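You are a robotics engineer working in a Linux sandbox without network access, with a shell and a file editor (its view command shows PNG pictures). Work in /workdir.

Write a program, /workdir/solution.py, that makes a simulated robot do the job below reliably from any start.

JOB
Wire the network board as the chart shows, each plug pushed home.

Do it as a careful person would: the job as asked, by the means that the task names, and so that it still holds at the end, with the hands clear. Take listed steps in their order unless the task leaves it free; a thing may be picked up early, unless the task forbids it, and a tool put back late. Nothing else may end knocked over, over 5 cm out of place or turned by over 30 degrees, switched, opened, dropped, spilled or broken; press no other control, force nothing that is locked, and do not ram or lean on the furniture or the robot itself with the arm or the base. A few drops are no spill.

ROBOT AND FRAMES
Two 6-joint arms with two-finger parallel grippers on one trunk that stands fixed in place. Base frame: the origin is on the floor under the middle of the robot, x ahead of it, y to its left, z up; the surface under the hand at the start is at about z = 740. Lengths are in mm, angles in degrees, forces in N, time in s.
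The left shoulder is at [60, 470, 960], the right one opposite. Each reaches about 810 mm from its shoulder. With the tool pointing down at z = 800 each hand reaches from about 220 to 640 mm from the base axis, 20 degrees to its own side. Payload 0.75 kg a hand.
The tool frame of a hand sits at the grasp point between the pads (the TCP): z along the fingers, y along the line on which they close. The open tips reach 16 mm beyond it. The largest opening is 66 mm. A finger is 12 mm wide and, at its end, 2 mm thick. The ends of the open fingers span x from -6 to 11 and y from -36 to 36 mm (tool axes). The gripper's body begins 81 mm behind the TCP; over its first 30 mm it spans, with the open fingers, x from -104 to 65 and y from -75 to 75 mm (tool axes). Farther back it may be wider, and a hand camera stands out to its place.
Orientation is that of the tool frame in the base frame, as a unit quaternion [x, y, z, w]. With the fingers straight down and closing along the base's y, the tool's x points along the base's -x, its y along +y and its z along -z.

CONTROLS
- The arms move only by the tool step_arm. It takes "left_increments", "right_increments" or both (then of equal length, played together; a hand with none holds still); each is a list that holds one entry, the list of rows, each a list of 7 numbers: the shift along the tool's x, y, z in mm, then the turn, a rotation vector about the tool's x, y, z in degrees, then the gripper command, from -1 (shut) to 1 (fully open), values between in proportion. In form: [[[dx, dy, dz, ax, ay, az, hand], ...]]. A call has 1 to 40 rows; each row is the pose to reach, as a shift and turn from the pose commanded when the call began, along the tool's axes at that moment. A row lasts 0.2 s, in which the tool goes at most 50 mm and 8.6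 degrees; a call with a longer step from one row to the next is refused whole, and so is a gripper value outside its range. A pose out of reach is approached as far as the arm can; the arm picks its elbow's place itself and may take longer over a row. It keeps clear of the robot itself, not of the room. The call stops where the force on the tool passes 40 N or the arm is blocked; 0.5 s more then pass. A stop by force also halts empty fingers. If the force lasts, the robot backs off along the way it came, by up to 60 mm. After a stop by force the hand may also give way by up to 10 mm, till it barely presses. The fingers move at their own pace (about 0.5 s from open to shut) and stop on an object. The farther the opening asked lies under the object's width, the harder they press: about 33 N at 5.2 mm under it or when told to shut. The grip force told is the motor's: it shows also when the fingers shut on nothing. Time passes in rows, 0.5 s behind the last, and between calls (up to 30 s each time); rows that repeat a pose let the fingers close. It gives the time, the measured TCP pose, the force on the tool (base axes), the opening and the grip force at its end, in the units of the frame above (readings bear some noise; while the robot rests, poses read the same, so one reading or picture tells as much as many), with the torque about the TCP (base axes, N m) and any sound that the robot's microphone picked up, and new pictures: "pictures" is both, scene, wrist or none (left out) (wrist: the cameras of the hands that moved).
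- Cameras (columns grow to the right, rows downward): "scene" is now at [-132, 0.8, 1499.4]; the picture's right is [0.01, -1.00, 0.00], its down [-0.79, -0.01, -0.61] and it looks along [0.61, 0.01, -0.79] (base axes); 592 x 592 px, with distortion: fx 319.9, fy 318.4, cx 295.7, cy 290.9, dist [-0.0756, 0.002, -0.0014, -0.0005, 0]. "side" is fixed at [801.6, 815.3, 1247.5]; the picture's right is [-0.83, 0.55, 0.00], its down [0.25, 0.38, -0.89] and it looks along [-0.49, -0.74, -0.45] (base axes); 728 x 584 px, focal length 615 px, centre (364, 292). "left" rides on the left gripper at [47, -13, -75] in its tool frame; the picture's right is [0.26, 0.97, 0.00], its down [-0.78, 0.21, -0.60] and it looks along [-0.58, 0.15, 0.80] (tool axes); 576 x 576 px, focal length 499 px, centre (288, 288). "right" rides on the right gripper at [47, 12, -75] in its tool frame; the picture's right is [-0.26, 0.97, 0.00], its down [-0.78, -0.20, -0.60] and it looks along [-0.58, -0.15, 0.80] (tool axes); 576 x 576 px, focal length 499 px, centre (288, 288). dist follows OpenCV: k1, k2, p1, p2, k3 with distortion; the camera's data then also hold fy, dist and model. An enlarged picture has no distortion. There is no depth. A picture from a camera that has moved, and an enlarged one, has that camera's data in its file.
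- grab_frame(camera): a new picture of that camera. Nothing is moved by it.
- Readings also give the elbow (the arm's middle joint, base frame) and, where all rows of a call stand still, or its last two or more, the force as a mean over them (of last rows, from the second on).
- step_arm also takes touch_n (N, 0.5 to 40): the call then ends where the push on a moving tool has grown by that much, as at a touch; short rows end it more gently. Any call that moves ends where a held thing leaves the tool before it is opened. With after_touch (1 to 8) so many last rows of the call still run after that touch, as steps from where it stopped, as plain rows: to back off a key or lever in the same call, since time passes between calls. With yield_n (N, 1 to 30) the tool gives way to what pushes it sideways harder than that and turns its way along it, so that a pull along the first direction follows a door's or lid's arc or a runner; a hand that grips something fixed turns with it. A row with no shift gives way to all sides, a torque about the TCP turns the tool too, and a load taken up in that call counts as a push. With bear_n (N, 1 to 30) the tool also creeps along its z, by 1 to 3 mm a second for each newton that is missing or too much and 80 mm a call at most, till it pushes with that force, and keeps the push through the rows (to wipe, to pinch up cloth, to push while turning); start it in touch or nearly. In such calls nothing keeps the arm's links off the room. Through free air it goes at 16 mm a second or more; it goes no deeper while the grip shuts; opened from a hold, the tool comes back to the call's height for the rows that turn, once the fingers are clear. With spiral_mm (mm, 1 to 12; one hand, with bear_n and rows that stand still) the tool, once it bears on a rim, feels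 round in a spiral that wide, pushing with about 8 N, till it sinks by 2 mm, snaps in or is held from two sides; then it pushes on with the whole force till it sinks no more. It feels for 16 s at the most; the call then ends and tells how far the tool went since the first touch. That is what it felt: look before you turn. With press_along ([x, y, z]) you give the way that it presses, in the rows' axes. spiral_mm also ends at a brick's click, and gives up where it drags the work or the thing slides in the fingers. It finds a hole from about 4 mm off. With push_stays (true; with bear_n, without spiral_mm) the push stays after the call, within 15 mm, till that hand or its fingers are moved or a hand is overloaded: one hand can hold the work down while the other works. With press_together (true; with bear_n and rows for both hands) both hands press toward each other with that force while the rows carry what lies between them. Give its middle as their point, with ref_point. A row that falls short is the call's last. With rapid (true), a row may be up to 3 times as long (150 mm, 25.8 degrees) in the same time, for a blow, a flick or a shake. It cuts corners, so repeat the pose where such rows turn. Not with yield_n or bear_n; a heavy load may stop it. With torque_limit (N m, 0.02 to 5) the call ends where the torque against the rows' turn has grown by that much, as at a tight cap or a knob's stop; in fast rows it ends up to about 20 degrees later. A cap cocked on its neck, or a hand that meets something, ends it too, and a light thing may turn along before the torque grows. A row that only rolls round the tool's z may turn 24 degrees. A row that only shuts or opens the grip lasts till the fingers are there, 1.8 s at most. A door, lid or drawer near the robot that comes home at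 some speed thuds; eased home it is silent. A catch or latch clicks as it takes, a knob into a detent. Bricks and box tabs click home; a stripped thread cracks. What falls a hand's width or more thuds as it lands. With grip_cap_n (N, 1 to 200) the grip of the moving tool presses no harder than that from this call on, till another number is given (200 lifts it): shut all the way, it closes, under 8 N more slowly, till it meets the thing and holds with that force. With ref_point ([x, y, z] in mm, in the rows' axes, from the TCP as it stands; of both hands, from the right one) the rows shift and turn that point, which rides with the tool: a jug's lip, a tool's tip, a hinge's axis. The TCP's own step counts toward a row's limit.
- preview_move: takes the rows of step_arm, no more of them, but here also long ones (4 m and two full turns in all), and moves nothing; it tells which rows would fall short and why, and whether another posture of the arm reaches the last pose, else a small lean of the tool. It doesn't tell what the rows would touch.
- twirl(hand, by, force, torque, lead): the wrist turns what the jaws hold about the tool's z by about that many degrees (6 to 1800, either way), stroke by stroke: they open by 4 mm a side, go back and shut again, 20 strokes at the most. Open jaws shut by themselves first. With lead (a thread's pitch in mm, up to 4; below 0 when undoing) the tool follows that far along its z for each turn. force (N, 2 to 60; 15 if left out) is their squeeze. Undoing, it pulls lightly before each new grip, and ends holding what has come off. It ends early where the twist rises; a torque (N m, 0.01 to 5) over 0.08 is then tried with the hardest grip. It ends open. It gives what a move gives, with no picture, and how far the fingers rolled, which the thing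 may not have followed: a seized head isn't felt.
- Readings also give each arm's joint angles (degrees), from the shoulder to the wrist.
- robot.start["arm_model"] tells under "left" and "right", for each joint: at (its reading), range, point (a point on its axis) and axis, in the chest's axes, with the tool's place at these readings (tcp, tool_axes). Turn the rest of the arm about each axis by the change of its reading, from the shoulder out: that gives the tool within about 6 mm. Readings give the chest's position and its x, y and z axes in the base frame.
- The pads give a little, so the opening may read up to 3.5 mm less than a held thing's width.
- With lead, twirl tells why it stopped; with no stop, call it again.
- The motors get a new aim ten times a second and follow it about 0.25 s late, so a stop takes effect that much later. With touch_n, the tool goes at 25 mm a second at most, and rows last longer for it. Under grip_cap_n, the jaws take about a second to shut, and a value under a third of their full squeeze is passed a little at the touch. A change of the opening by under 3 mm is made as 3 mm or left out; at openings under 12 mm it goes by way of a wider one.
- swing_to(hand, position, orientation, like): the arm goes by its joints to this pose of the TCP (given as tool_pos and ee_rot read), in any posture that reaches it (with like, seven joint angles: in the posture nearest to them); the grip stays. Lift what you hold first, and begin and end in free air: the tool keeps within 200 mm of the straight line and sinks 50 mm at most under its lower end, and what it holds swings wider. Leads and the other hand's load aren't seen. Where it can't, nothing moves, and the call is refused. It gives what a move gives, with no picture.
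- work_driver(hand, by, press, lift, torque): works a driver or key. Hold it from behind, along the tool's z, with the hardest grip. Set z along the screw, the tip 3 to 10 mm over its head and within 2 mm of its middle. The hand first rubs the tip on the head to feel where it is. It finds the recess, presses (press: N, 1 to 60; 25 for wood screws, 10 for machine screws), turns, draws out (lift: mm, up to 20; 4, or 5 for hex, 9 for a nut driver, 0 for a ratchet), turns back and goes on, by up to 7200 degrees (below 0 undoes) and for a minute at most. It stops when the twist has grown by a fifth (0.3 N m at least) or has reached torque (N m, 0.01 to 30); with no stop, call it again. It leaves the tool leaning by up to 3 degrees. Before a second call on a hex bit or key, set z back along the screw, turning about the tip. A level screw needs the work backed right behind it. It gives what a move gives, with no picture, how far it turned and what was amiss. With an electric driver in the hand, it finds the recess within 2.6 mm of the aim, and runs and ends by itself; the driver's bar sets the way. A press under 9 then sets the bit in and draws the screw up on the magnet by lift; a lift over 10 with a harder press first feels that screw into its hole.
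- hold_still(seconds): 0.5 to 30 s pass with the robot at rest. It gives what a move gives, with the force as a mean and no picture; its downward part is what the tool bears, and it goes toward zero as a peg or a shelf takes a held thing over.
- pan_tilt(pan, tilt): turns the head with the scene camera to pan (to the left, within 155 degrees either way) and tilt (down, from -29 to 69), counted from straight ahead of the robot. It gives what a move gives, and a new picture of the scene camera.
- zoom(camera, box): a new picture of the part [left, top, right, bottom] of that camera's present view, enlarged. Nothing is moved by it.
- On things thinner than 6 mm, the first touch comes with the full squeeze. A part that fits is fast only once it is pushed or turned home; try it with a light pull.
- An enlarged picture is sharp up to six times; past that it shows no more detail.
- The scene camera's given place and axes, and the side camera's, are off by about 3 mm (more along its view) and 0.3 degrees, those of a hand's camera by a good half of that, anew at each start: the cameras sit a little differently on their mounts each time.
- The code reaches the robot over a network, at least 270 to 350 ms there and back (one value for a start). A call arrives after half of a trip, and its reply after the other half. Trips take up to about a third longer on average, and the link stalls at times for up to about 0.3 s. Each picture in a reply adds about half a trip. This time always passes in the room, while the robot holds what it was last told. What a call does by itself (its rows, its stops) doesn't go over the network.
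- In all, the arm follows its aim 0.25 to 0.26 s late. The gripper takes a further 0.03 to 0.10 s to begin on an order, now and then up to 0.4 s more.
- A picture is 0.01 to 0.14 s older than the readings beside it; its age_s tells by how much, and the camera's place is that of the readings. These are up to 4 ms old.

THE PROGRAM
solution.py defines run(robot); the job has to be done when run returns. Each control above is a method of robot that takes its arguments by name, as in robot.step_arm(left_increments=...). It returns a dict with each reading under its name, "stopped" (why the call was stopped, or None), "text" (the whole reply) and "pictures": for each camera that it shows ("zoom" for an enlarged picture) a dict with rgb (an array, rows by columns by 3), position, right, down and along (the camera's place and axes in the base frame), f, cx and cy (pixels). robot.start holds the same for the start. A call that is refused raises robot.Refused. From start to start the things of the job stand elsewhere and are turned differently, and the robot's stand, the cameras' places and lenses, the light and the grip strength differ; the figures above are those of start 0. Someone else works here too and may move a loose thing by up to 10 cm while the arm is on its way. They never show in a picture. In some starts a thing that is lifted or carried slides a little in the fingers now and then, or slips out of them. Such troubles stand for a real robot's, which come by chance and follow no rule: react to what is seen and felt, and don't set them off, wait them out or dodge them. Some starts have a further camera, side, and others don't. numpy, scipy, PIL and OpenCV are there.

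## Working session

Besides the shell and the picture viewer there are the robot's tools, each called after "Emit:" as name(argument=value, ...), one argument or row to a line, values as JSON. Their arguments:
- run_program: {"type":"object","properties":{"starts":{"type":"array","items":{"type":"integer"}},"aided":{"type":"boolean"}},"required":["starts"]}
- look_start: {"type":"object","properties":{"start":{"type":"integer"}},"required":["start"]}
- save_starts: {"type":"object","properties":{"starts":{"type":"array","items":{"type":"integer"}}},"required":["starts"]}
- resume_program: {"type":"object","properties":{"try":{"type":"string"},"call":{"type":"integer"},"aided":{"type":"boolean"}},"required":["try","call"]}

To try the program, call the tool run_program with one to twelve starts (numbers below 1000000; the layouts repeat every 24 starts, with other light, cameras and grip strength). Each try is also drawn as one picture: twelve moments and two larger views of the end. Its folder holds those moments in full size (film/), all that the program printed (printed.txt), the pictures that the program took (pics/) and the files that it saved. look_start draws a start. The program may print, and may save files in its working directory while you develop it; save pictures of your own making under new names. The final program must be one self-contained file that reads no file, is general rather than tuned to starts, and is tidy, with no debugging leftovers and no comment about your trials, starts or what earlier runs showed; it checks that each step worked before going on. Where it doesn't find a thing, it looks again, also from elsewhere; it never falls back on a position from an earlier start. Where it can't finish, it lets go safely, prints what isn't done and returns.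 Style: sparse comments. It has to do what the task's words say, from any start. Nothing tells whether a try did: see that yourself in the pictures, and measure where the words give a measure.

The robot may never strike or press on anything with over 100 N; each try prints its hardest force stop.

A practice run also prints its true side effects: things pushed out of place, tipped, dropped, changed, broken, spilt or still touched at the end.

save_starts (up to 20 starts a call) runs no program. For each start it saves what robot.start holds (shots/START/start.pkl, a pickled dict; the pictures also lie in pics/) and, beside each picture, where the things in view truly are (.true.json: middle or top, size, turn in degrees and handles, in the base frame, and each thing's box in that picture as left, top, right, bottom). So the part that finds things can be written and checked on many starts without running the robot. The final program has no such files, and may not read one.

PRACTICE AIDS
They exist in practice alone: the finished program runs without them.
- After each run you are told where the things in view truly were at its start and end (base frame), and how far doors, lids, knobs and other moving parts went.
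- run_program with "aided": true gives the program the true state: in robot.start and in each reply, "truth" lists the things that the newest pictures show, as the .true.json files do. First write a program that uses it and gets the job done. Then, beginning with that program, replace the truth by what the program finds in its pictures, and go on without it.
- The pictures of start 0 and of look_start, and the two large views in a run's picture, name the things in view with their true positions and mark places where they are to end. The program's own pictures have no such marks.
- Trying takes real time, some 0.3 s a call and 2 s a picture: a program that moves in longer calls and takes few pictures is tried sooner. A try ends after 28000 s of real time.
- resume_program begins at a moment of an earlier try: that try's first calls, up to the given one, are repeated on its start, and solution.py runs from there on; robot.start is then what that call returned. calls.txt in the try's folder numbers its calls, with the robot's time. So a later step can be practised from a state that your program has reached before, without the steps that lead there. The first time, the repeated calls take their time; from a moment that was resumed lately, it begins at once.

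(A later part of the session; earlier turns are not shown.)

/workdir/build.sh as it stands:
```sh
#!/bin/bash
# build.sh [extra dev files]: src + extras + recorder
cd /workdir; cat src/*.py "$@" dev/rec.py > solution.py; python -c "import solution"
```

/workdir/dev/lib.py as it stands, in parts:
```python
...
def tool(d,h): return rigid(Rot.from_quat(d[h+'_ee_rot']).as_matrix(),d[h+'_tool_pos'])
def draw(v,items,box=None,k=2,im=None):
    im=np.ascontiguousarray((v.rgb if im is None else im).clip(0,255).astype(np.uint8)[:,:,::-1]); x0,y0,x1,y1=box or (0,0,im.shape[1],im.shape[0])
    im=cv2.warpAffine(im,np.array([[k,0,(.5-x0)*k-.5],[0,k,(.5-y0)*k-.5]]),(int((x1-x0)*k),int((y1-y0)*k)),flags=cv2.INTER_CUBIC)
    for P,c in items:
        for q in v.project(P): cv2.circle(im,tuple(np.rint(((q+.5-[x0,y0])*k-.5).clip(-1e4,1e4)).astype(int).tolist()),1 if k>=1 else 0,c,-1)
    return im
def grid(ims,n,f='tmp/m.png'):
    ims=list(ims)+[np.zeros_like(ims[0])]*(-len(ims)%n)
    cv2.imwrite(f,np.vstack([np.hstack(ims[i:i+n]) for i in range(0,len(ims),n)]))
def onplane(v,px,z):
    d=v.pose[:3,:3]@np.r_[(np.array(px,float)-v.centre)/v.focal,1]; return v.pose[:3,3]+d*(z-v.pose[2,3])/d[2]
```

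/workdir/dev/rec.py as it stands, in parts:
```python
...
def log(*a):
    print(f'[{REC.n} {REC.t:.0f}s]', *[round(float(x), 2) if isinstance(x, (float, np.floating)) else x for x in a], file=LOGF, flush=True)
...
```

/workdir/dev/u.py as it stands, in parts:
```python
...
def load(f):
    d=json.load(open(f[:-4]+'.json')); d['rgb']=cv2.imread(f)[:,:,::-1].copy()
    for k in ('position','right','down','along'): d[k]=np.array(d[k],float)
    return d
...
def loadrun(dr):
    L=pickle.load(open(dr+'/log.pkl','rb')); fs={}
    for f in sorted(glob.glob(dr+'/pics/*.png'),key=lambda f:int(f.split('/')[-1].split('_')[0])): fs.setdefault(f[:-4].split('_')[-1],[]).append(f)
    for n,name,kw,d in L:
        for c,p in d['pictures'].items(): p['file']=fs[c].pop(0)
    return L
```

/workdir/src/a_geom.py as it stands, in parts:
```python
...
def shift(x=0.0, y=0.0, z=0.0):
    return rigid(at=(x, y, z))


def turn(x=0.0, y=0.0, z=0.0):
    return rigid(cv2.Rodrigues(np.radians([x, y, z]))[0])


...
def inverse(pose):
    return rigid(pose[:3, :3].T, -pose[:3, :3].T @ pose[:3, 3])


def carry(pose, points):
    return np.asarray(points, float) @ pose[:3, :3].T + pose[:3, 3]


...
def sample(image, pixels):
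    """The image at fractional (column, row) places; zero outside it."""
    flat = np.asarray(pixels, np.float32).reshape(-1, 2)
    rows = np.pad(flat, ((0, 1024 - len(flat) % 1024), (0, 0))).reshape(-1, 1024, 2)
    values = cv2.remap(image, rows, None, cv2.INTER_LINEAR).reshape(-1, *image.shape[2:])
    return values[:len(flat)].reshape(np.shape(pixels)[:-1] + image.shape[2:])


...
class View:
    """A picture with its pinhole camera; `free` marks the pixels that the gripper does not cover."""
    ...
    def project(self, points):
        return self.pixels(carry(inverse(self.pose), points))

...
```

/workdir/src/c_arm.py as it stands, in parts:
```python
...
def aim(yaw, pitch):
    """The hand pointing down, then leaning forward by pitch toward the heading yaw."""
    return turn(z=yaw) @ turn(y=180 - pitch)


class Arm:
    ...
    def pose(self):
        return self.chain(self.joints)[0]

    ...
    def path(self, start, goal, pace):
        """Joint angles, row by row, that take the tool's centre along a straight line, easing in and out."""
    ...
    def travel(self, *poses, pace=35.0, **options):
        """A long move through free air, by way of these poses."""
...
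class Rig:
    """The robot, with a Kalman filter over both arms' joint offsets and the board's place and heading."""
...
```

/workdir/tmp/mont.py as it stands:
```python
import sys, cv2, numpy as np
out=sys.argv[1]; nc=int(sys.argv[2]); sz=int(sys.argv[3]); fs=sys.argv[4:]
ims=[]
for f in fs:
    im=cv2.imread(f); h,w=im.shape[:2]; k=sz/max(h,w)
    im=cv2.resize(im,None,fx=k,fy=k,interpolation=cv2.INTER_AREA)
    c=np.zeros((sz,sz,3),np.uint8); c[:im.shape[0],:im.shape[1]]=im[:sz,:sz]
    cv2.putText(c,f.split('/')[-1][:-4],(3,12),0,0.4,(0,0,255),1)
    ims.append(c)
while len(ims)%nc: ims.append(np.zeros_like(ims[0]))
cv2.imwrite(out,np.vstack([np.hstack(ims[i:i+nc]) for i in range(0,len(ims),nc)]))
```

```bash
cd /workdir && cat dev/e3.py dev/e4.py dev/e5.py
```

```text
def setup(rb):
    rig = Rig(rb)
    b = [t for t in rb.start['truth'] if t['name'] == 'network board'][0]
    B = shift(*b['centre'][:2], 740) @ turn(z=b['yaw'] + 90) @ shift(-69)
    rig.state[12:] = *B[:2, 3], b['yaw'] + 90
    for arm in rig.arms[::-1]:
        s = arm.outward
        for k, (p, y, pt) in enumerate([((-100, 200, 110), 0, 25), ((-100, 270, 110), -30, 25), ((-70, 90, 80), 10, 30)]):
            v = arm.travel(rig.board @ shift(p[0], p[1] * s, p[2]) @ aim(y * s, pt), look=True, rest=1)
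            if k == 0:
                m = arm.mount; ok = arm.find_mount(); log('mount', ok, untwist(inverse(m) @ arm.mount)); v = arm.view(rig.now['pictures'][arm.side])
            f = rig.sight_board(arm, v, wide=True); log(arm.side, f.support(), f.x, arm.offsets, rig.state[12:])
        arm.travel(shift(300, 400 * s, 1000) @ aim(0, 20))
    return rig
def plug_truth(rb, near):
    T = rb.truth
    i = min((i for i, t in enumerate(T) if 'plug' in t['name']), key=lambda i: norm(np.array(T[i]['centre'][:2]) - near))
    c = np.array(T[i]['centre']); e = min((np.array(k) for t in T if 'lead' in t['name'] for k in t['corners']), key=lambda k: norm(k - c))
    return shift(*c) @ turn(z=heading(c - e)) @ shift(13)
def hold_of(S, pitch):
    p = np.radians(pitch); zg = 16.1 - (S.height / 2 - 0.7 - 5.5 * np.sin(p)) / np.cos(p)
    return shift(-S.body / 2 - 1) @ aim(0, pitch) @ shift(-3, 0, -zg)
def ypr(P): return np.r_[P[:3, 3], Rotation.from_matrix(P[:3, :3]).as_euler('ZYX', degrees=True)]
def fit_plug(v, S, P, reach, spread):
    C = inverse(v.pose) @ P; R = v.pose @ search(v, gradients(v, 2), S.edges(v, C), C, (0,), (-3, 0, 3), reach)
    return Fit([v], S.edges, lambda x: P @ twist(x), spread, np.r_[(inverse(P) @ R)[:3, 3], 0, 0, 0], (8, 6, 4, 3, 2))
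def level(P): return shift(*P[:3, 3]) @ turn(z=heading(P[:3, 0]))
def sidezoom(rb, p, half=40):
    if 'side' not in rb.start['pictures']: return
    q = View(rb.start['pictures']['side']).project(np.array(p))
    rb.zoom(camera='side', box=[int(q[0] - half), int(q[1] - half), int(q[0] + half), int(q[1] + half)])
def settle(arm, G, tol, n):
    o = []
    for k in range(n):
        arm.glide(G, pace=5); o.append(arm.pose[:3, 3] - G[:3, 3])
        if norm(o[-1]) < tol: break
    log('settle', *o)
def pick(rig, arm, S, P, pitch=30):
    H = hold_of(S, pitch); arm.grip = 0.05
    v = arm.travel(P @ shift(-20, 0, 80) @ H, P @ shift(-20, 0, 35) @ H, look=True, rest=1)
    f = fit_plug(v, S, P, 45, [6, 6, 4, 1.5, 1.5, 8]); P = level(f.pose); log('plug', f.support(), ypr(f.pose))
    v = arm.glide(P @ shift(-4, 0, 15) @ H, look=True, rest=1)
    f = fit_plug(v, S, P, 10, [3, 3, 3, 1.5, 1.5, 4]); P = level(f.pose); log('plug', f.support(), ypr(f.pose))
    settle(arm, P @ H, 1.0, 3)
    arm.jaws(0, 4, look=True); log('shut', arm.read('opening'), arm.read('gripper_force'), arm.read('force'), ypr(inverse(P) @ arm.pose @ inverse(H)))
    held = inverse(arm.pose) @ P
    v = arm.glide(P @ shift(0, 0, 45) @ H, pace=12, afresh=True, look=True, rest=1)
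    f = fit_plug(v, S, arm.pose @ held, 15, [3, 3, 3, 1, 5, 2]); held = inverse(arm.pose) @ f.pose; log('held', f.support(), ypr(H @ held))
    return held
def approach(rig, arm, S, held, k, off=(0, 0)):
    at = lambda d, z=0: socket_pose(rig.board, k) @ shift(-S.nose - d, off[0], off[1] + z) @ inverse(held)
    arm.travel(shift(z=25) @ arm.pose, at(60, 45), pace=25)
    for d, z in ((35, 30), (10, 0)):
        v = arm.glide(at(d, z), look=True, rest=1)
        f = fit_plug(v, S, arm.pose @ held, 6, [1, 1, 1, 1, 2, 1]); log('held', f.support(), f.x)
        if d > 20: held = inverse(arm.pose) @ f.pose
        for c, px in S.hulls(v, inverse(v.pose) @ f.pose): cv2.fillPoly(v.free, [np.int32(px)], 0); cv2.polylines(v.free, [np.int32(px)], True, 0, 5)
        b = inverse(socket_pose(rig.board, k)) @ arm.pose @ held
        f = rig.sight_board(arm, v); log('board', f.support(), f.support(k), ypr(b), ypr(inverse(socket_pose(rig.board, k)) @ arm.pose @ held), arm.joints)
        note('ins', cam=arm.pose @ arm.mount, plug=arm.pose @ held, board=rig.board, side=arm.side)
    settle(arm, at(5), 1.0, 3); settle(arm, at(2), 0.7, 4)
    return held
def push(rb, rig, arm, S, held, k, n=14):
    So = socket_pose(rig.board, k); q = arm.joints; P0 = arm.pose; c0 = arm.solve(arm.command, q - arm.offsets)
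    for i in range(1, n + 1):
        dq = arm.solve(shift(*(So[:3, 0] * 3 * i)) @ P0, q) - q
        arm.send([arm.chain(c0 + dq + np.clip(arm.lead + 5 * dq, -PLAY, PLAY) - arm.lead)[0]], rest=2, look=i in (3, n))
        log('push', i, ypr(inverse(So) @ arm.pose @ held), arm.read('mean force'), arm.read('ft_torque'), arm.solve(arm.command, q - arm.offsets) + arm.offsets - arm.joints)
        if norm(arm.read('mean force')) > 30: break
    sidezoom(rb, So[:3, 3])
    arm.glide(arm.pose, afresh=True, rest=1); arm.jaws(30, look=True)
    arm.glide(So @ shift(-15, 0, 35) @ inverse(held), afresh=True, look=True, rest=1)
    sidezoom(rb, So[:3, 3])
def resume(rb):
    rb.start['pictures'] = {h: rb.grab_frame(camera=h)['pictures'][h] for h in ('left', 'right')}
    return Rig(rb)
def tr(rb, p): return min(([t['centre'], t['tilt'], t['foot_top_z']] for t in rb.truth if 'plug' in t['name']), key=lambda t: norm(t[0] - p)), [(t['centre'], t['yaw']) for t in rb.truth if 'board' in t['name']]
def main(rb):
    rig = resume(rb); arm = rig.left; arm.grip = -1; rig.state[:6] = [0.51, 0.02, 0.25, -0.43, -0.34, -1.41]
    T = arm.pose; tip = T[:3, 3] + [27, 0, -12]; T0 = shift(*tip) @ turn(y=-2.7) @ shift(*-tip) @ T; held = inverse(T0) @ shift(*tip)
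    for y, z in ((1.3, 0), (2.6, 0), (0, 0), (1.3, 1.5), (1.3, -1.5)):
        settle(arm, shift(-3, y, z) @ T0, .5, 2); settle(arm, shift(1, y, z) @ T0, .5, 4)
        G = shift(3.5, y, z) @ T0; arm.glide(G); c0 = arm.solve(arm.command, arm.joints - arm.offsets)
        T, ax, pt = arm.chain(arm.joints); K = GIVE[:, None] * np.cross(ax, tip - pt) / 1000
        o = []
        for F in ((4, 0, 0), (4, 4, 0), (4, 0, 6), (4, -4, 0), (4, 0, -6), (7, 0, 0)):
            arm.send([arm.chain(c0 + K @ F)[0]], rest=1, look=F[0] == 7); o.append((arm.pose @ held)[:3, 3] - tip)
        log(y, z, *o, arm.read('force'), tr(rb, tip))
        arm.send([arm.chain(c0)[0]])
def main(rb):
    rig = resume(rb); arm = rig.right; arm.grip = -1; rig.state[:] = [0.51, 0.02, 0.25, -0.43, -0.34, -1.41, -0.31, -0.1, 0.34, 1.29, 0.81, 0.57, 516, 53, -3]
    q = arm.joints - arm.offsets; arm.command = arm.chain(q + np.array([-1.83, 0.89, -1.4, -1.01, -1.18, -0.39]) - [0, .1, -.1, -.4, 0, 0])[0]
    def K(a, held):
        T, ax, pt = a.chain(a.joints); return np.cross(ax, (T @ held)[:3, 3] - pt) / 1000
    def press(a, held, q, F, look=False):
        a.send([a.chain(q - a.offsets + GIVE * (K(a, held) @ F))[0]], rest=3, look=look)
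        tip = (a.chain(q)[0] @ held)[:3, 3]; lag = a.solve(a.command, q) + a.offsets - a.joints
        note('k', side=a.side, lag=lag, tau=-K(a, np.eye(4)) @ a.read('mean force') - a.chain(a.joints)[1] @ a.read('ft_torque'))
        log(np.array(F), (a.pose @ held)[:3, 3] - tip, a.read('mean force'), *(tr(rb, tip) + (rig.left.read('force'),) if look else ()))
    T = arm.pose; held = inverse(T) @ shift(*(T[:3, 3] + [22, 0, -13]))
    press(arm, held, arm.joints, (0, 0, 0))
    L = rig.left; L.grip = -1; p = carry(rig.board, (30, 110, 58)); H = shift(*p) @ aim(heading(p - [60, 470, 0]), 35) @ shift(-8, 0, -16)
    L.travel(shift(z=70) @ H, shift(z=8) @ H)
    try: L.glide(shift(z=-20) @ H, pace=3, touch_n=5)
    except Setback: pass
    q = L.joints; log('touch', ypr(L.pose @ inverse(H)), L.pose[:3, 3] - H[:3, 3], L.read('force'))
    for F in ((0, 0, -10), (0, 0, -20), (0, 0, -28), (0, 8, -28), (0, -8, -28), (8, 0, -28), (-10, 0, -28)): press(L, shift(8, 0, 16), q, F)
    q = arm.joints
    for f in (8, 12, 16, 20, 24, 28, 32, 36):
        press(arm, held, q, (f, 0, 0), True)
    press(arm, held, arm.joints, (0, 0, 0), True); q = arm.joints
    for f in (-4, -8, -12, -16, -20): press(arm, held, q, (f, 0, 0), True)
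```

```bash
cd /workdir && cat dev/lib.py dev/u.py dev/e2.py dev/lag.py && ls runs runs/005_start0 runs/005_start0/pics | head -100 && cat runs/005_start0/pics/*zoom*.json | head -60
```

```text
import sys,glob; sys.path[:0]=['/workdir/dev']
from u import *
for _f in sorted(glob.glob('/workdir/src/*.py')): exec(compile(open(_f).read(),_f,'exec'))
np.set_printoptions(suppress=True,linewidth=200,precision=2)
def tool(d,h): return rigid(Rot.from_quat(d[h+'_ee_rot']).as_matrix(),d[h+'_tool_pos'])
def draw(v,items,box=None,k=2,im=None):
    im=np.ascontiguousarray((v.rgb if im is None else im).clip(0,255).astype(np.uint8)[:,:,::-1]); x0,y0,x1,y1=box or (0,0,im.shape[1],im.shape[0])
    im=cv2.warpAffine(im,np.array([[k,0,(.5-x0)*k-.5],[0,k,(.5-y0)*k-.5]]),(int((x1-x0)*k),int((y1-y0)*k)),flags=cv2.INTER_CUBIC)
    for P,c in items:
        for q in v.project(P): cv2.circle(im,tuple(np.rint(((q+.5-[x0,y0])*k-.5).clip(-1e4,1e4)).astype(int).tolist()),1 if k>=1 else 0,c,-1)
    return im
def grid(ims,n,f='tmp/m.png'):
    ims=list(ims)+[np.zeros_like(ims[0])]*(-len(ims)%n)
    cv2.imwrite(f,np.vstack([np.hstack(ims[i:i+n]) for i in range(0,len(ims),n)]))
def onplane(v,px,z):
    d=v.pose[:3,:3]@np.r_[(np.array(px,float)-v.centre)/v.focal,1]; return v.pose[:3,3]+d*(z-v.pose[2,3])/d[2]
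import numpy as np, cv2, json, glob, pickle
from scipy.spatial.transform import Rotation as Rot
def load(f):
    d=json.load(open(f[:-4]+'.json')); d['rgb']=cv2.imread(f)[:,:,::-1].copy()
    for k in ('position','right','down','along'): d[k]=np.array(d[k],float)
    return d
def camR(d):
    R=np.array([d['right'],d['down'],d['along']]).T
    U,_,V=np.linalg.svd(R); return U@V
def proj(d,P):
    q=(P-d['position'])@camR(d)
    return np.stack([d['f']*q[...,0]/q[...,2]+d['cx'],d.get('fy',d['f'])*q[...,1]/q[...,2]+d['cy']],-1)-0.5
def samp(d,P):
    uv=proj(d,P).astype(np.float32)
    return cv2.remap(d['rgb'],uv[...,0],uv[...,1],cv2.INTER_CUBIC)
def loadrun(dr):
    L=pickle.load(open(dr+'/log.pkl','rb')); fs={}
    for f in sorted(glob.glob(dr+'/pics/*.png'),key=lambda f:int(f.split('/')[-1].split('_')[0])): fs.setdefault(f[:-4].split('_')[-1],[]).append(f)
    for n,name,kw,d in L:
        for c,p in d['pictures'].items(): p['file']=fs[c].pop(0)
    return L
import cv2
def sproj(d,P):
    R=np.array([d['right'],d['down'],d['along']]); q=(np.asarray(P,float)-d['position'])@R.T
    K=np.array([[d['f'],0,d['cx']],[0,d['fy'],d['cy']],[0,0,1]])
    return cv2.projectPoints(q,np.zeros(3),np.zeros(3),K,np.array(d['dist'],float))[0][:,0]
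def main(rb):
    b=[t for t in rb.start['truth'] if t['name']=='network board'][0]
    yb=b['yaw']+90; Rb=Rot.from_euler('z',yb,degrees=True).as_matrix(); c=np.array([*b['centre'][:2],740.])
    W=lambda p:np.array(p,float)@Rb.T+c
    move(rb,'right',[300,-400,1000],aim(0,20)); move(rb,'left',[300,400,1000],aim(0,20))
    d=rb.grab_frame(camera='scene')['pictures']['scene']
    uv=sproj(d,W([[u,v,w] for u,w in((-430,0),(-20,60)) for v in(-490,490)]))
    lo,hi=np.maximum(uv.min(0),0),np.minimum(uv.max(0),591); side=hi[1]-lo[1]; n=int(np.ceil((hi[0]-lo[0])/side*1.02))
    for x in np.linspace(lo[0],hi[0]-side,n): rb.zoom(camera='scene',box=[int(x),int(lo[1]),int(x)+int(side),int(lo[1])+int(side)])
    uv=sproj(d,W([[u,v,w] for u,w in((-70,0),(260,250)) for v in(-240,240)]))
    rb.zoom(camera='scene',box=[*map(int,uv.min(0)),*map(int,uv.max(0))])
    for h,s in(('left',1),('right',-1)):
        for p,y,pt,ro in [([-160,200,110],0,30,0),([-170,280,130],-35,30,0),([-170,120,130],35,30,0),([-150,200,200],0,0,0),([-200,150,110],60,30,0),([-140,90,80],0,35,0),([-140,260,80],0,30,15)]:
            p=W([p[0],p[1]*s,p[2]])
            move(rb,h,p,aim(yb+y*s,pt,ro*s),pictures='wrist',hold=2); show(rb,h,str(p.round()))
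        move(rb,h,[330,250*s,880],aim(0,0),grip=-.5,hold=2,pictures='wrist')
        move(rb,h,[300,400*s,1000],aim(0,20),grip=1)
from lib import *
class Fake:
    def __init__(s,L):
        s.start=dict(L[0][3]); s.start['pictures']={c:load(p['file']) for c,p in L[0][3]['pictures'].items()}
def replay(dr):
    L=loadrun(dr); rig=Rig(Fake(L))
    for n,name,kw,d in L[1:]:
        if 'time_s' not in d: continue
        q0={a.side:a.joints for a in rig.arms}; rig.now=d
        for a in rig.arms:
            if a.side+'_increments' in kw:
                a.command=a.command@twist(kw[a.side+'_increments'][0][-1][:6]); q=a.joints; c=a.solve(a.command,q); T,ax,pt=a.chain(q)
                tau=np.cross(ax,T[:3,3]-pt)@a.read('force')/1000+ax@a.read('ft_torque')
                yield n,a,q0[a.side],q,c,tau
if __name__=='__main__':
    for n,a,q0,q,c,tau in replay(sys.argv[1]):
        if int(sys.argv[2])<=n<=int(sys.argv[3]): print(n,a.side[0],' | '.join('%5.2f>%5.2f'%(c[j]-q0[j],c[j]-q[j]) if abs(c[j]-q0[j])<9 else '    *>%5.2f'%(c[j]-q[j]) for j in range(6)),tau.round(1))
runs:
003_start0
004_start0
005_start0
005_start1
005_start11
005_start12
005_start14
005_start17
005_start19
005_start21
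005_start22
005_start23
005_start4
005_start7
006_start0
007_start0
008_start0
009_start0
010_start0
011_start0
012_start0

runs/005_start0:
calls.txt
film
film.png
log.pkl
pics
printed.txt
solution.py

runs/005_start0/pics:
000_left.json
000_left.png
000_right.json
000_right.png
000_scene.json
000_scene.png
000_side.json
000_side.png
003_scene.json
003_scene.png
004_zoom.json
004_zoom.png
005_zoom.json
005_zoom.png
006_zoom.json
006_zoom.png
007_zoom.json
007_zoom.png
008_left.json
008_left.png
009_left.json
009_left.png
011_left.json
011_left.png
012_left.json
012_left.png
014_left.json
014_left.png
015_left.json
015_left.png
017_left.json
017_left.png
018_left.json
018_left.png
021_right.json
021_right.png
022_right.json
022_right.png
024_right.json
024_right.png
025_right.json
025_right.png
027_right.json
027_right.png
028_right.json
028_right.png
030_right.json
030_right.png
031_right.json
031_right.png
{"position": [-132.0, 0.8, 1499.4], "right": [0.0108, -0.9999, 0.0], "down": [-0.7887, -0.0085, -0.6147], "along": [0.6146, 0.0067, -0.7888], "f": 1238.5, "cx": 870.7, "cy": 161.1, "age_s": 0.04}{"position": [-132.0, 0.8, 1499.4], "right": [0.0108, -0.9999, 0.0], "down": [-0.7887, -0.0085, -0.6147], "along": [0.6146, 0.0067, -0.7888], "f": 1301.0, "cx": 379.7, "cy": 159.6, "age_s": 0.041}{"position": [-132.0, 0.8, 1499.4], "right": [0.0108, -0.9999, 0.0], "down": [-0.7887, -0.0085, -0.6147], "along": [0.6146, 0.0067, -0.7888], "f": 1269.4, "cx": -128.4, "cy": 160.0, "age_s": 0.033}{"position": [-132.0, 0.8, 1499.4], "right": [0.0108, -0.9999, 0.0], "down": [-0.7887, -0.0085, -0.6147], "along": [0.6146, 0.0067, -0.7888], "f": 1191.1, "cx": 348.0, "cy": 585.0, "age_s": 0.034}
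```

View /workdir/start0/pics/000_scene.png

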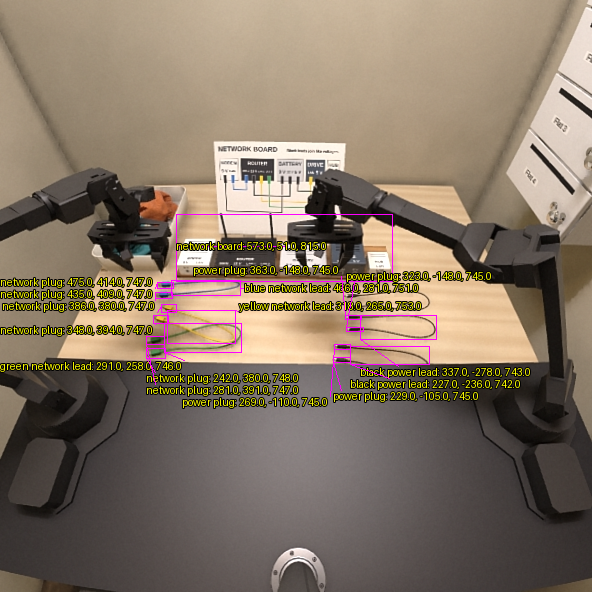

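```bash
cd /workdir && python tmp/mont.py tmp/m.png 2 700 runs/005_start0/pics/00[4-7]_zoom.png || rm tmp/m.png; python - <<'E'
import pickle
L=pickle.load(open('/workdir/runs/007_start0/log.pkl','rb'))
for t in L[0][3]['truth']: print(t)
print(L[3][3]['text'])
E
```

```text
{'name': 'network board', 'centre': [573.0, 51.0, 815.0], 'size': [670.0, 140.0, 150.0], 'yaw': -91.0, 'tilt': 0, 'foot_top_z': [740.0, 890.0]}
{'name': 'blue network lead', 'centre': [466.0, 281.0, 751.0], 'corners': [[438.0, 388.0, 748.0], [455.0, 189.0, 764.0], [484.0, 189.0, 747.0], [477.0, 392.0, 747.0]], 'top_z': 769.0}
{'name': 'network plug', 'centre': [435.0, 409.0, 747.0], 'size': [15.0, 13.0, 48.0], 'yaw': 36.0, 'tilt': 90, 'foot_top_z': [740.0, 755.0]}
{'name': 'network plug', 'centre': [475.0, 414.0, 747.0], 'size': [15.0, 13.0, 48.0], 'yaw': 30.0, 'tilt': 90, 'foot_top_z': [740.0, 755.0]}
{'name': 'yellow network lead', 'centre': [318.0, 265.0, 753.0], 'corners': [[268.0, 187.0, 768.0], [294.0, 176.0, 749.0], [378.0, 360.0, 747.0], [340.0, 373.0, 748.0]], 'top_z': 775.0}
{'name': 'network plug', 'centre': [348.0, 394.0, 747.0], 'size': [15.0, 13.0, 48.0], 'yaw': 10.0, 'tilt': 90, 'foot_top_z': [740.0, 755.0]}
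{'name': 'network plug', 'centre': [386.0, 380.0, 747.0], 'size': [15.0, 13.0, 48.0], 'yaw': 1.0, 'tilt': 90, 'foot_top_z': [740.0, 755.0]}
{'name': 'green network lead', 'centre': [291.0, 258.0, 746.0], 'corners': [[248.0, 359.0, 748.0], [286.0, 167.0, 747.0], [326.0, 174.0, 742.0], [287.0, 370.0, 747.0]], 'top_z': 749.0}
{'name': 'network plug', 'centre': [242.0, 380.0, 748.0], 'size': [15.0, 13.0, 48.0], 'yaw': 46.0, 'tilt': 90, 'foot_top_z': [740.0, 755.0]}
{'name': 'network plug', 'centre': [281.0, 391.0, 747.0], 'size': [15.0, 13.0, 48.0], 'yaw': 49.0, 'tilt': 90, 'foot_top_z': [740.0, 755.0]}
{'name': 'black power lead', 'centre': [337.0, -278.0, 743.0], 'corners': [[308.0, -363.0, 742.0], [348.0, -369.0, 742.0], [363.0, -168.0, 745.0], [323.0, -168.0, 745.0]], 'top_z': 745.0}
{'name': 'power plug', 'centre': [323.0, -148.0, 745.0], 'size': [11.0, 11.0, 45.0], 'yaw': 0.0, 'tilt': 90, 'foot_top_z': [738.0, 753.0]}
{'name': 'power plug', 'centre': [363.0, -148.0, 745.0], 'size': [11.0, 11.0, 45.0], 'yaw': 0.0, 'tilt': 90, 'foot_top_z': [738.0, 753.0]}
{'name': 'black power lead', 'centre': [227.0, -236.0, 742.0], 'corners': [[188.0, -317.0, 741.0], [227.0, -328.0, 742.0], [266.0, -131.0, 745.0], [227.0, -126.0, 745.0]], 'top_z': 745.0}
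{'name': 'power plug', 'centre': [229.0, -105.0, 745.0], 'size': [11.0, 11.0, 45.0], 'yaw': -7.0, 'tilt': 90, 'foot_top_z': [738.0, 753.0]}
{'name': 'power plug', 'centre': [269.0, -110.0, 745.0], 'size': [11.0, 11.0, 45.0], 'yaw': -7.0, 'tilt': 90, 'foot_top_z': [738.0, 753.0]}
time_s: 15.9
left_tool_pos: [312.9, 326.9, 1011.6]
left_ee_rot: [0.001, 1.0, 0.004, -0.006]
left_force: [0.7, -0.1, -0.2]
left_ft_torque: [-0.01, 0.05, -0.02]
left_opening: 65.9
left_gripper_force: 0.0
left_joint angles: [29.5, -11.5, 0.0, 112.0, -0.1, 80.4, 29.4]
left_elbow: [58.9, 470.8, 1265.9]
right_tool_pos: [432.7, -33.5, 822.5]
right_ee_rot: [0.077, 0.96, -0.023, 0.267]
right_force: [-4.3, -7.5, 0.1]
right_ft_torque: [0.04, 0.06, 0.04]
right_opening: 65.9
right_gripper_force: 0.0
right_joint angles: [59.1, 46.3, 0.0, 69.4, -34.9, 57.1, 85.8]
right_elbow: [192.1, -248.0, 1124.0]
right joints allow a turn about the tool's z of: [90.0, -260.0]
chest position: [-0.0, 0.0, 960.2]
chest axes: [[1.0, 0.0, 0.0], [0.0, 1.0, 0.0], [0.0, 0.0, 1.0]]
head pan, tilt: [0.6, 52.1]
```

View /workdir/tmp/m.png

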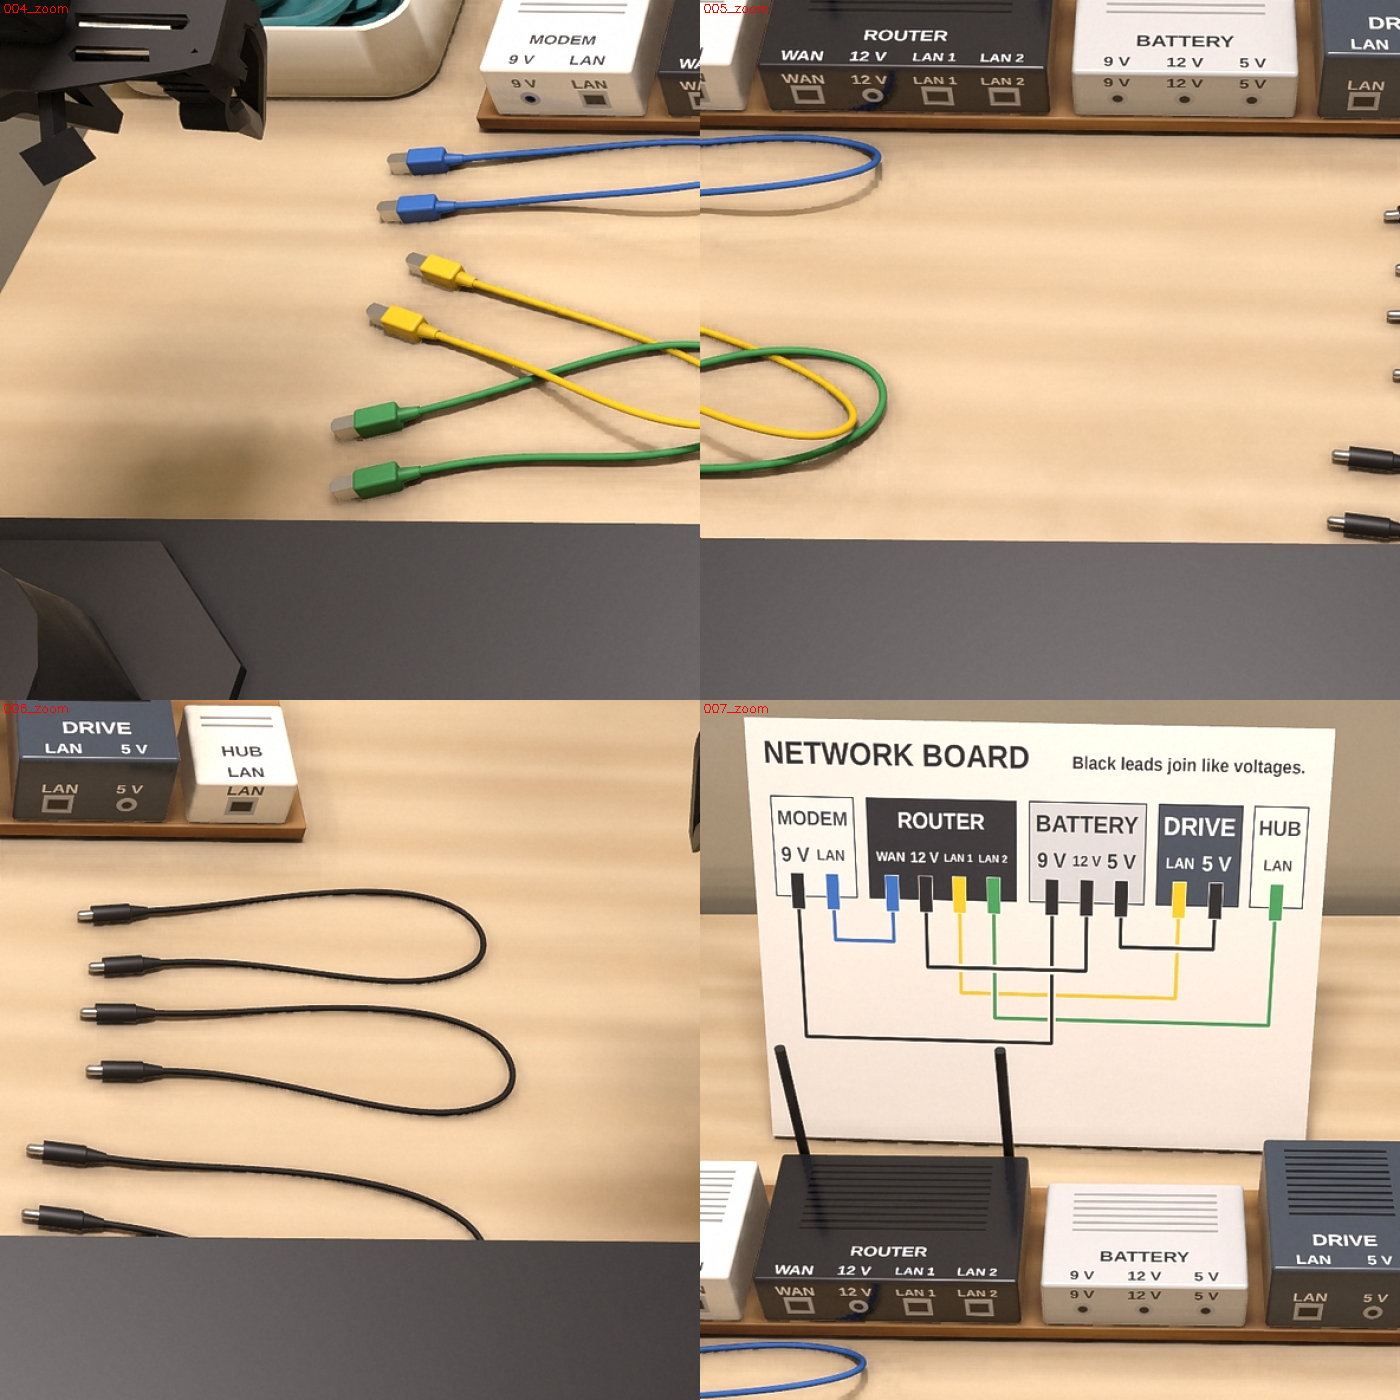

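```bash
cd /workdir
cat > dev/e7.py <<'E'

def sproj(d,P):
    R=np.array([d['right'],d['down'],d['along']]); q=(np.asarray(P,float).reshape(-1,3)-d['position'])@R.T
    K=np.array([[d['f'],0,d['cx']],[0,d['fy'],d['cy']],[0,0,1]])
    return cv2.projectPoints(q,np.zeros(3),np.zeros(3),K,np.array(d['dist'],float))[0][:,0]
def main(rb):
    rig = Rig(rb); d = rb.start['pictures']['scene']; L, R = rig.arms
    R.travel(shift(300, -400, 1000) @ aim(0, 20))
    for name, T, op in (('x', turn(), 30), ('x', turn(), 0), ('y', turn(z=90), 30), ('-x', turn(z=170), 30)):
        P = shift(400, 0, 1050) @ aim(0, -50) @ turn(x=0) @ T
        P = shift(400, -20, 1000) @ turn(y=-47) @ aim(-90, 90) @ turn(z=-170) @ T
        L.grip = op / 33 - 1
        try: L.travel(P, rest=3)
        except Setback as e: log(e); continue
        u = sproj(d, (L.pose @ shift(z=-70))[:3, 3])[0]
        rb.zoom(camera='scene', box=[int(u[0] - 60), int(u[1] - 60), int(u[0] + 60), int(u[1] + 60)]); log(name, L.joints)
    L.travel(shift(300, 400, 1000) @ aim(0, 20))
    for p in ((300, -200, 900), (300, -200, 800), (220, -200, 920)):
        R.travel(shift(*p) @ aim(0, 0) @ turn(z=-170), look=True, rest=1)
E
./build.sh dev/e7.py; python - <<'E'
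import json,glob
for s in range(24):
    T=json.load(open(glob.glob(f'/workdir/shots/{s}/pics/*scene.true.json')[0]))
    T=T if isinstance(T,list) else T.get('things',T)
    print(s,sorted((t['centre'][0],t['centre'][1],t['name'][0]) for t in T if 'plug' in t['name'] and t['centre'][0]<240))
E
```

```text
0 [(229.0, -105.0, 'p')]
1 [(234.0, -104.0, 'p')]
2 [(233.0, -164.0, 'p')]
3 []
4 []
5 [(238.0, 396.0, 'n')]
6 []
7 [(233.0, -99.0, 'p')]
8 []
9 [(237.0, -129.0, 'p')]
10 []
11 []
12 [(197.0, -142.0, 'p'), (206.0, 272.0, 'n'), (231.0, -120.0, 'p')]
13 [(233.0, -181.0, 'p'), (236.0, 293.0, 'n')]
14 []
15 []
16 [(235.0, -116.0, 'p')]
17 []
18 []
19 []
20 []
21 [(185.0, -133.0, 'p'), (189.0, 260.0, 'n'), (224.0, -123.0, 'p'), (229.0, 267.0, 'n')]
22 []
23 []
```

Emit:
run_program(
  starts=[0],
)

```text
start 0: the program ran to its end; ended at 56 s after 14 calls; force stops 0; side effects: none; picture: runs/013_start0/film.png
truly, at the start (base frame, mm): network board middle [573.0, 51.0, 815.0], turned -91.0 degrees; blue network lead middle [466.0, 281.0, 751.0]; network plug middle [435.0, 409.0, 747.0], turned 36.0 degrees; network plug middle [475.0, 414.0, 747.0], turned 30.0 degrees; yellow network lead middle [318.0, 265.0, 753.0]; network plug middle [348.0, 394.0, 747.0], turned 10.0 degrees; network plug middle [386.0, 380.0, 747.0], turned 1.0 degrees; green network lead middle [291.0, 258.0, 746.0]; network plug middle [242.0, 380.0, 748.0], turned 46.0 degrees; network plug middle [281.0, 391.0, 747.0], turned 49.0 degrees; black power lead middle [337.0, -278.0, 743.0]; power plug middle [323.0, -148.0, 745.0], turned 0.0 degrees; power plug middle [363.0, -148.0, 745.0], turned 0.0 degrees; black power lead middle [227.0, -236.0, 742.0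]; power plug middle [229.0, -105.0, 745.0], turned -7.0 degrees; power plug middle [269.0, -110.0, 745.0], turned -7.0 degrees
truly, at the end (base frame, mm): network board middle [573.0, 51.0, 815.0], turned -91.0 degrees; blue network lead middle [466.0, 281.0, 751.0]; network plug middle [435.0, 409.0, 747.0], turned 36.0 degrees; network plug middle [475.0, 414.0, 747.0], turned 30.0 degrees; yellow network lead middle [318.0, 265.0, 753.0]; network plug middle [348.0, 394.0, 747.0], turned 10.0 degrees; network plug middle [386.0, 380.0, 747.0], turned 1.0 degrees; green network lead middle [291.0, 258.0, 746.0]; network plug middle [242.0, 380.0, 748.0], turned 46.0 degrees; network plug middle [281.0, 391.0, 747.0], turned 49.0 degrees; black power lead middle [337.0, -278.0, 743.0]; power plug middle [323.0, -148.0, 745.0], turned 0.0 degrees; power plug middle [363.0, -148.0, 745.0], turned 0.0 degrees; black power lead middle [227.0, -236.0, 742.0]; power plug middle [229.0, -105.0, 745.0], turned -7.0 degrees; power plug middle [269.0, -110.0, 745.0], turned -7.0 degrees
```

```bash
cd /workdir && cat runs/013_start0/log.txt && cat > tmp/h.py <<'E'
import sys; sys.path[:0]=['dev']
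from lib import *
L=loadrun('runs/013_start0'); ims=[]
for n,name,kw,d in L:
    if 'time_s' in d: now=d
    if name=='zoom':
        v=View(load(d['pictures']['zoom']['file'])); T=tool(now,'left'); c=carry(inverse(T),v.pose[:3,3]); print(c)
        a,z=np.meshgrid(np.arange(-120,120,.4),np.arange(-200,40,.4))
        P=np.stack([0*a,a,z],-1) if abs(c[0])>abs(c[1]) else np.stack([a,0*a,z],-1)
        im=np.ascontiguousarray((255*(sample(v.rgb,v.project(carry(T,P)))/255)**.6).astype(np.uint8)[:,:,::-1])
        for i in range(0,600,50):
            for j in range(0,600,50): cv2.circle(im,(i,j),2 if i==300 or j==500 else 1,(0,0,255),-1)
        ims.append(im)
grid(ims,2)
E
python tmp/h.py || rm tmp/m.png
```

```text
[4 18s] x [ 40.42  32.48  95.4  -63.35 -58.72 167.79]
[6 20s] x [ 40.44  32.44  95.44 -63.08 -58.64 167.8 ]
[8 27s] y [ 40.51  32.38  95.82 -62.73 -58.58  77.94]
[10 33s] -x [ 40.5   32.37  95.33 -63.07 -58.69  -1.77]
[14 55s] real 49.47 cpu 0.87
[ 721.61 -134.33  -27.69]
[ 722.06 -131.76  -28.57]
[-125.86 -723.32  -29.59]
[-732.44   -0.38  -25.72]
```

View /workdir/tmp/m.png

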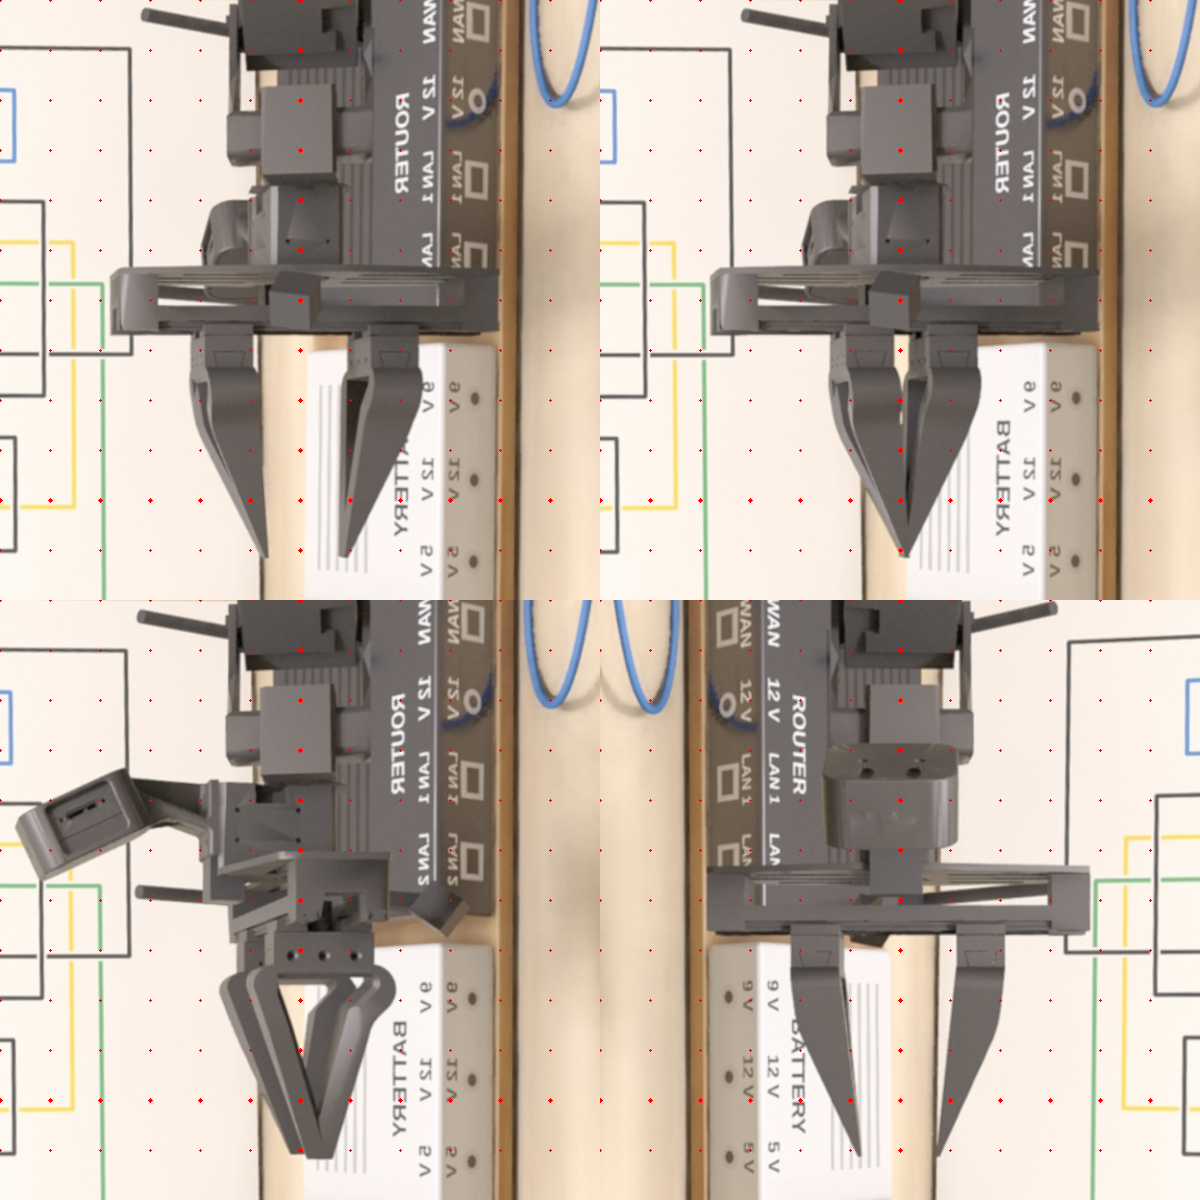

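```bash
cd /workdir
python tmp/mont.py tmp/m.png 2 500 runs/013_start0/pics/01*_right.png start0/pics/000_side.png || rm tmp/m.png
```

```text
(no output)
```

View /workdir/tmp/m.png

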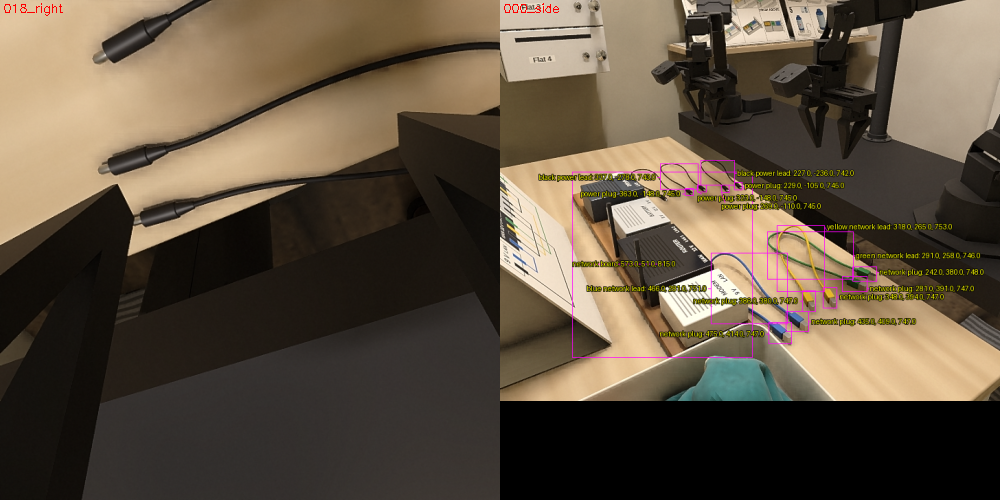

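```bash
cd /workdir && cat > tmp/h.py <<'E'
import sys; sys.path[:0]=['dev']
from lib import *
L=loadrun('runs/013_start0'); ims=[]
V=[View(load(d['pictures']['right']['file'])) for n,name,kw,d in L[1:] if 'right' in d['pictures']]
v=V[0]; k=576/500
print('table',[onplane(v,np.array(p)*k,740) for p in ((135,228),(395,155))])
for z in (780,800,820,833,840): print('plate',z,[onplane(v,np.array(p)*k,z) for p in ((102,402),(450,297))], onplane(View(load('runs/005_start0/pics/005_zoom.png')),(380,541*.85),z))
print(load('runs/005_start0/pics/005_zoom.png')['rgb'].shape)
grid([draw(v,[],k=.8,im=255*(v.rgb/255)**.6) for v in V],3)
E
python tmp/h.py || rm tmp/m.png
```

```text
table [array([230.56, -86.69, 740.  ]), array([ 209.31, -253.29,  740.  ])]
plate 780 [array([125.59,   4.47, 780.  ]), array([ 124.88, -255.95,  780.  ])] [202.1    3.96 780.  ]
plate 800 [array([147.81, -18.76, 800.  ]), array([ 147.17, -252.49,  800.  ])] [192.81   3.87 800.  ]
plate 820 [array([170.02, -41.98, 820.  ]), array([ 169.46, -249.03,  820.  ])] [183.53   3.78 820.  ]
plate 833 [array([184.46, -57.08, 833.  ]), array([ 183.94, -246.78,  833.  ])] [177.49   3.73 833.  ]
plate 840 [array([192.23, -65.21, 840.  ]), array([ 191.74, -245.57,  840.  ])] [174.24   3.7  840.  ]
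(592, 592, 3)
```

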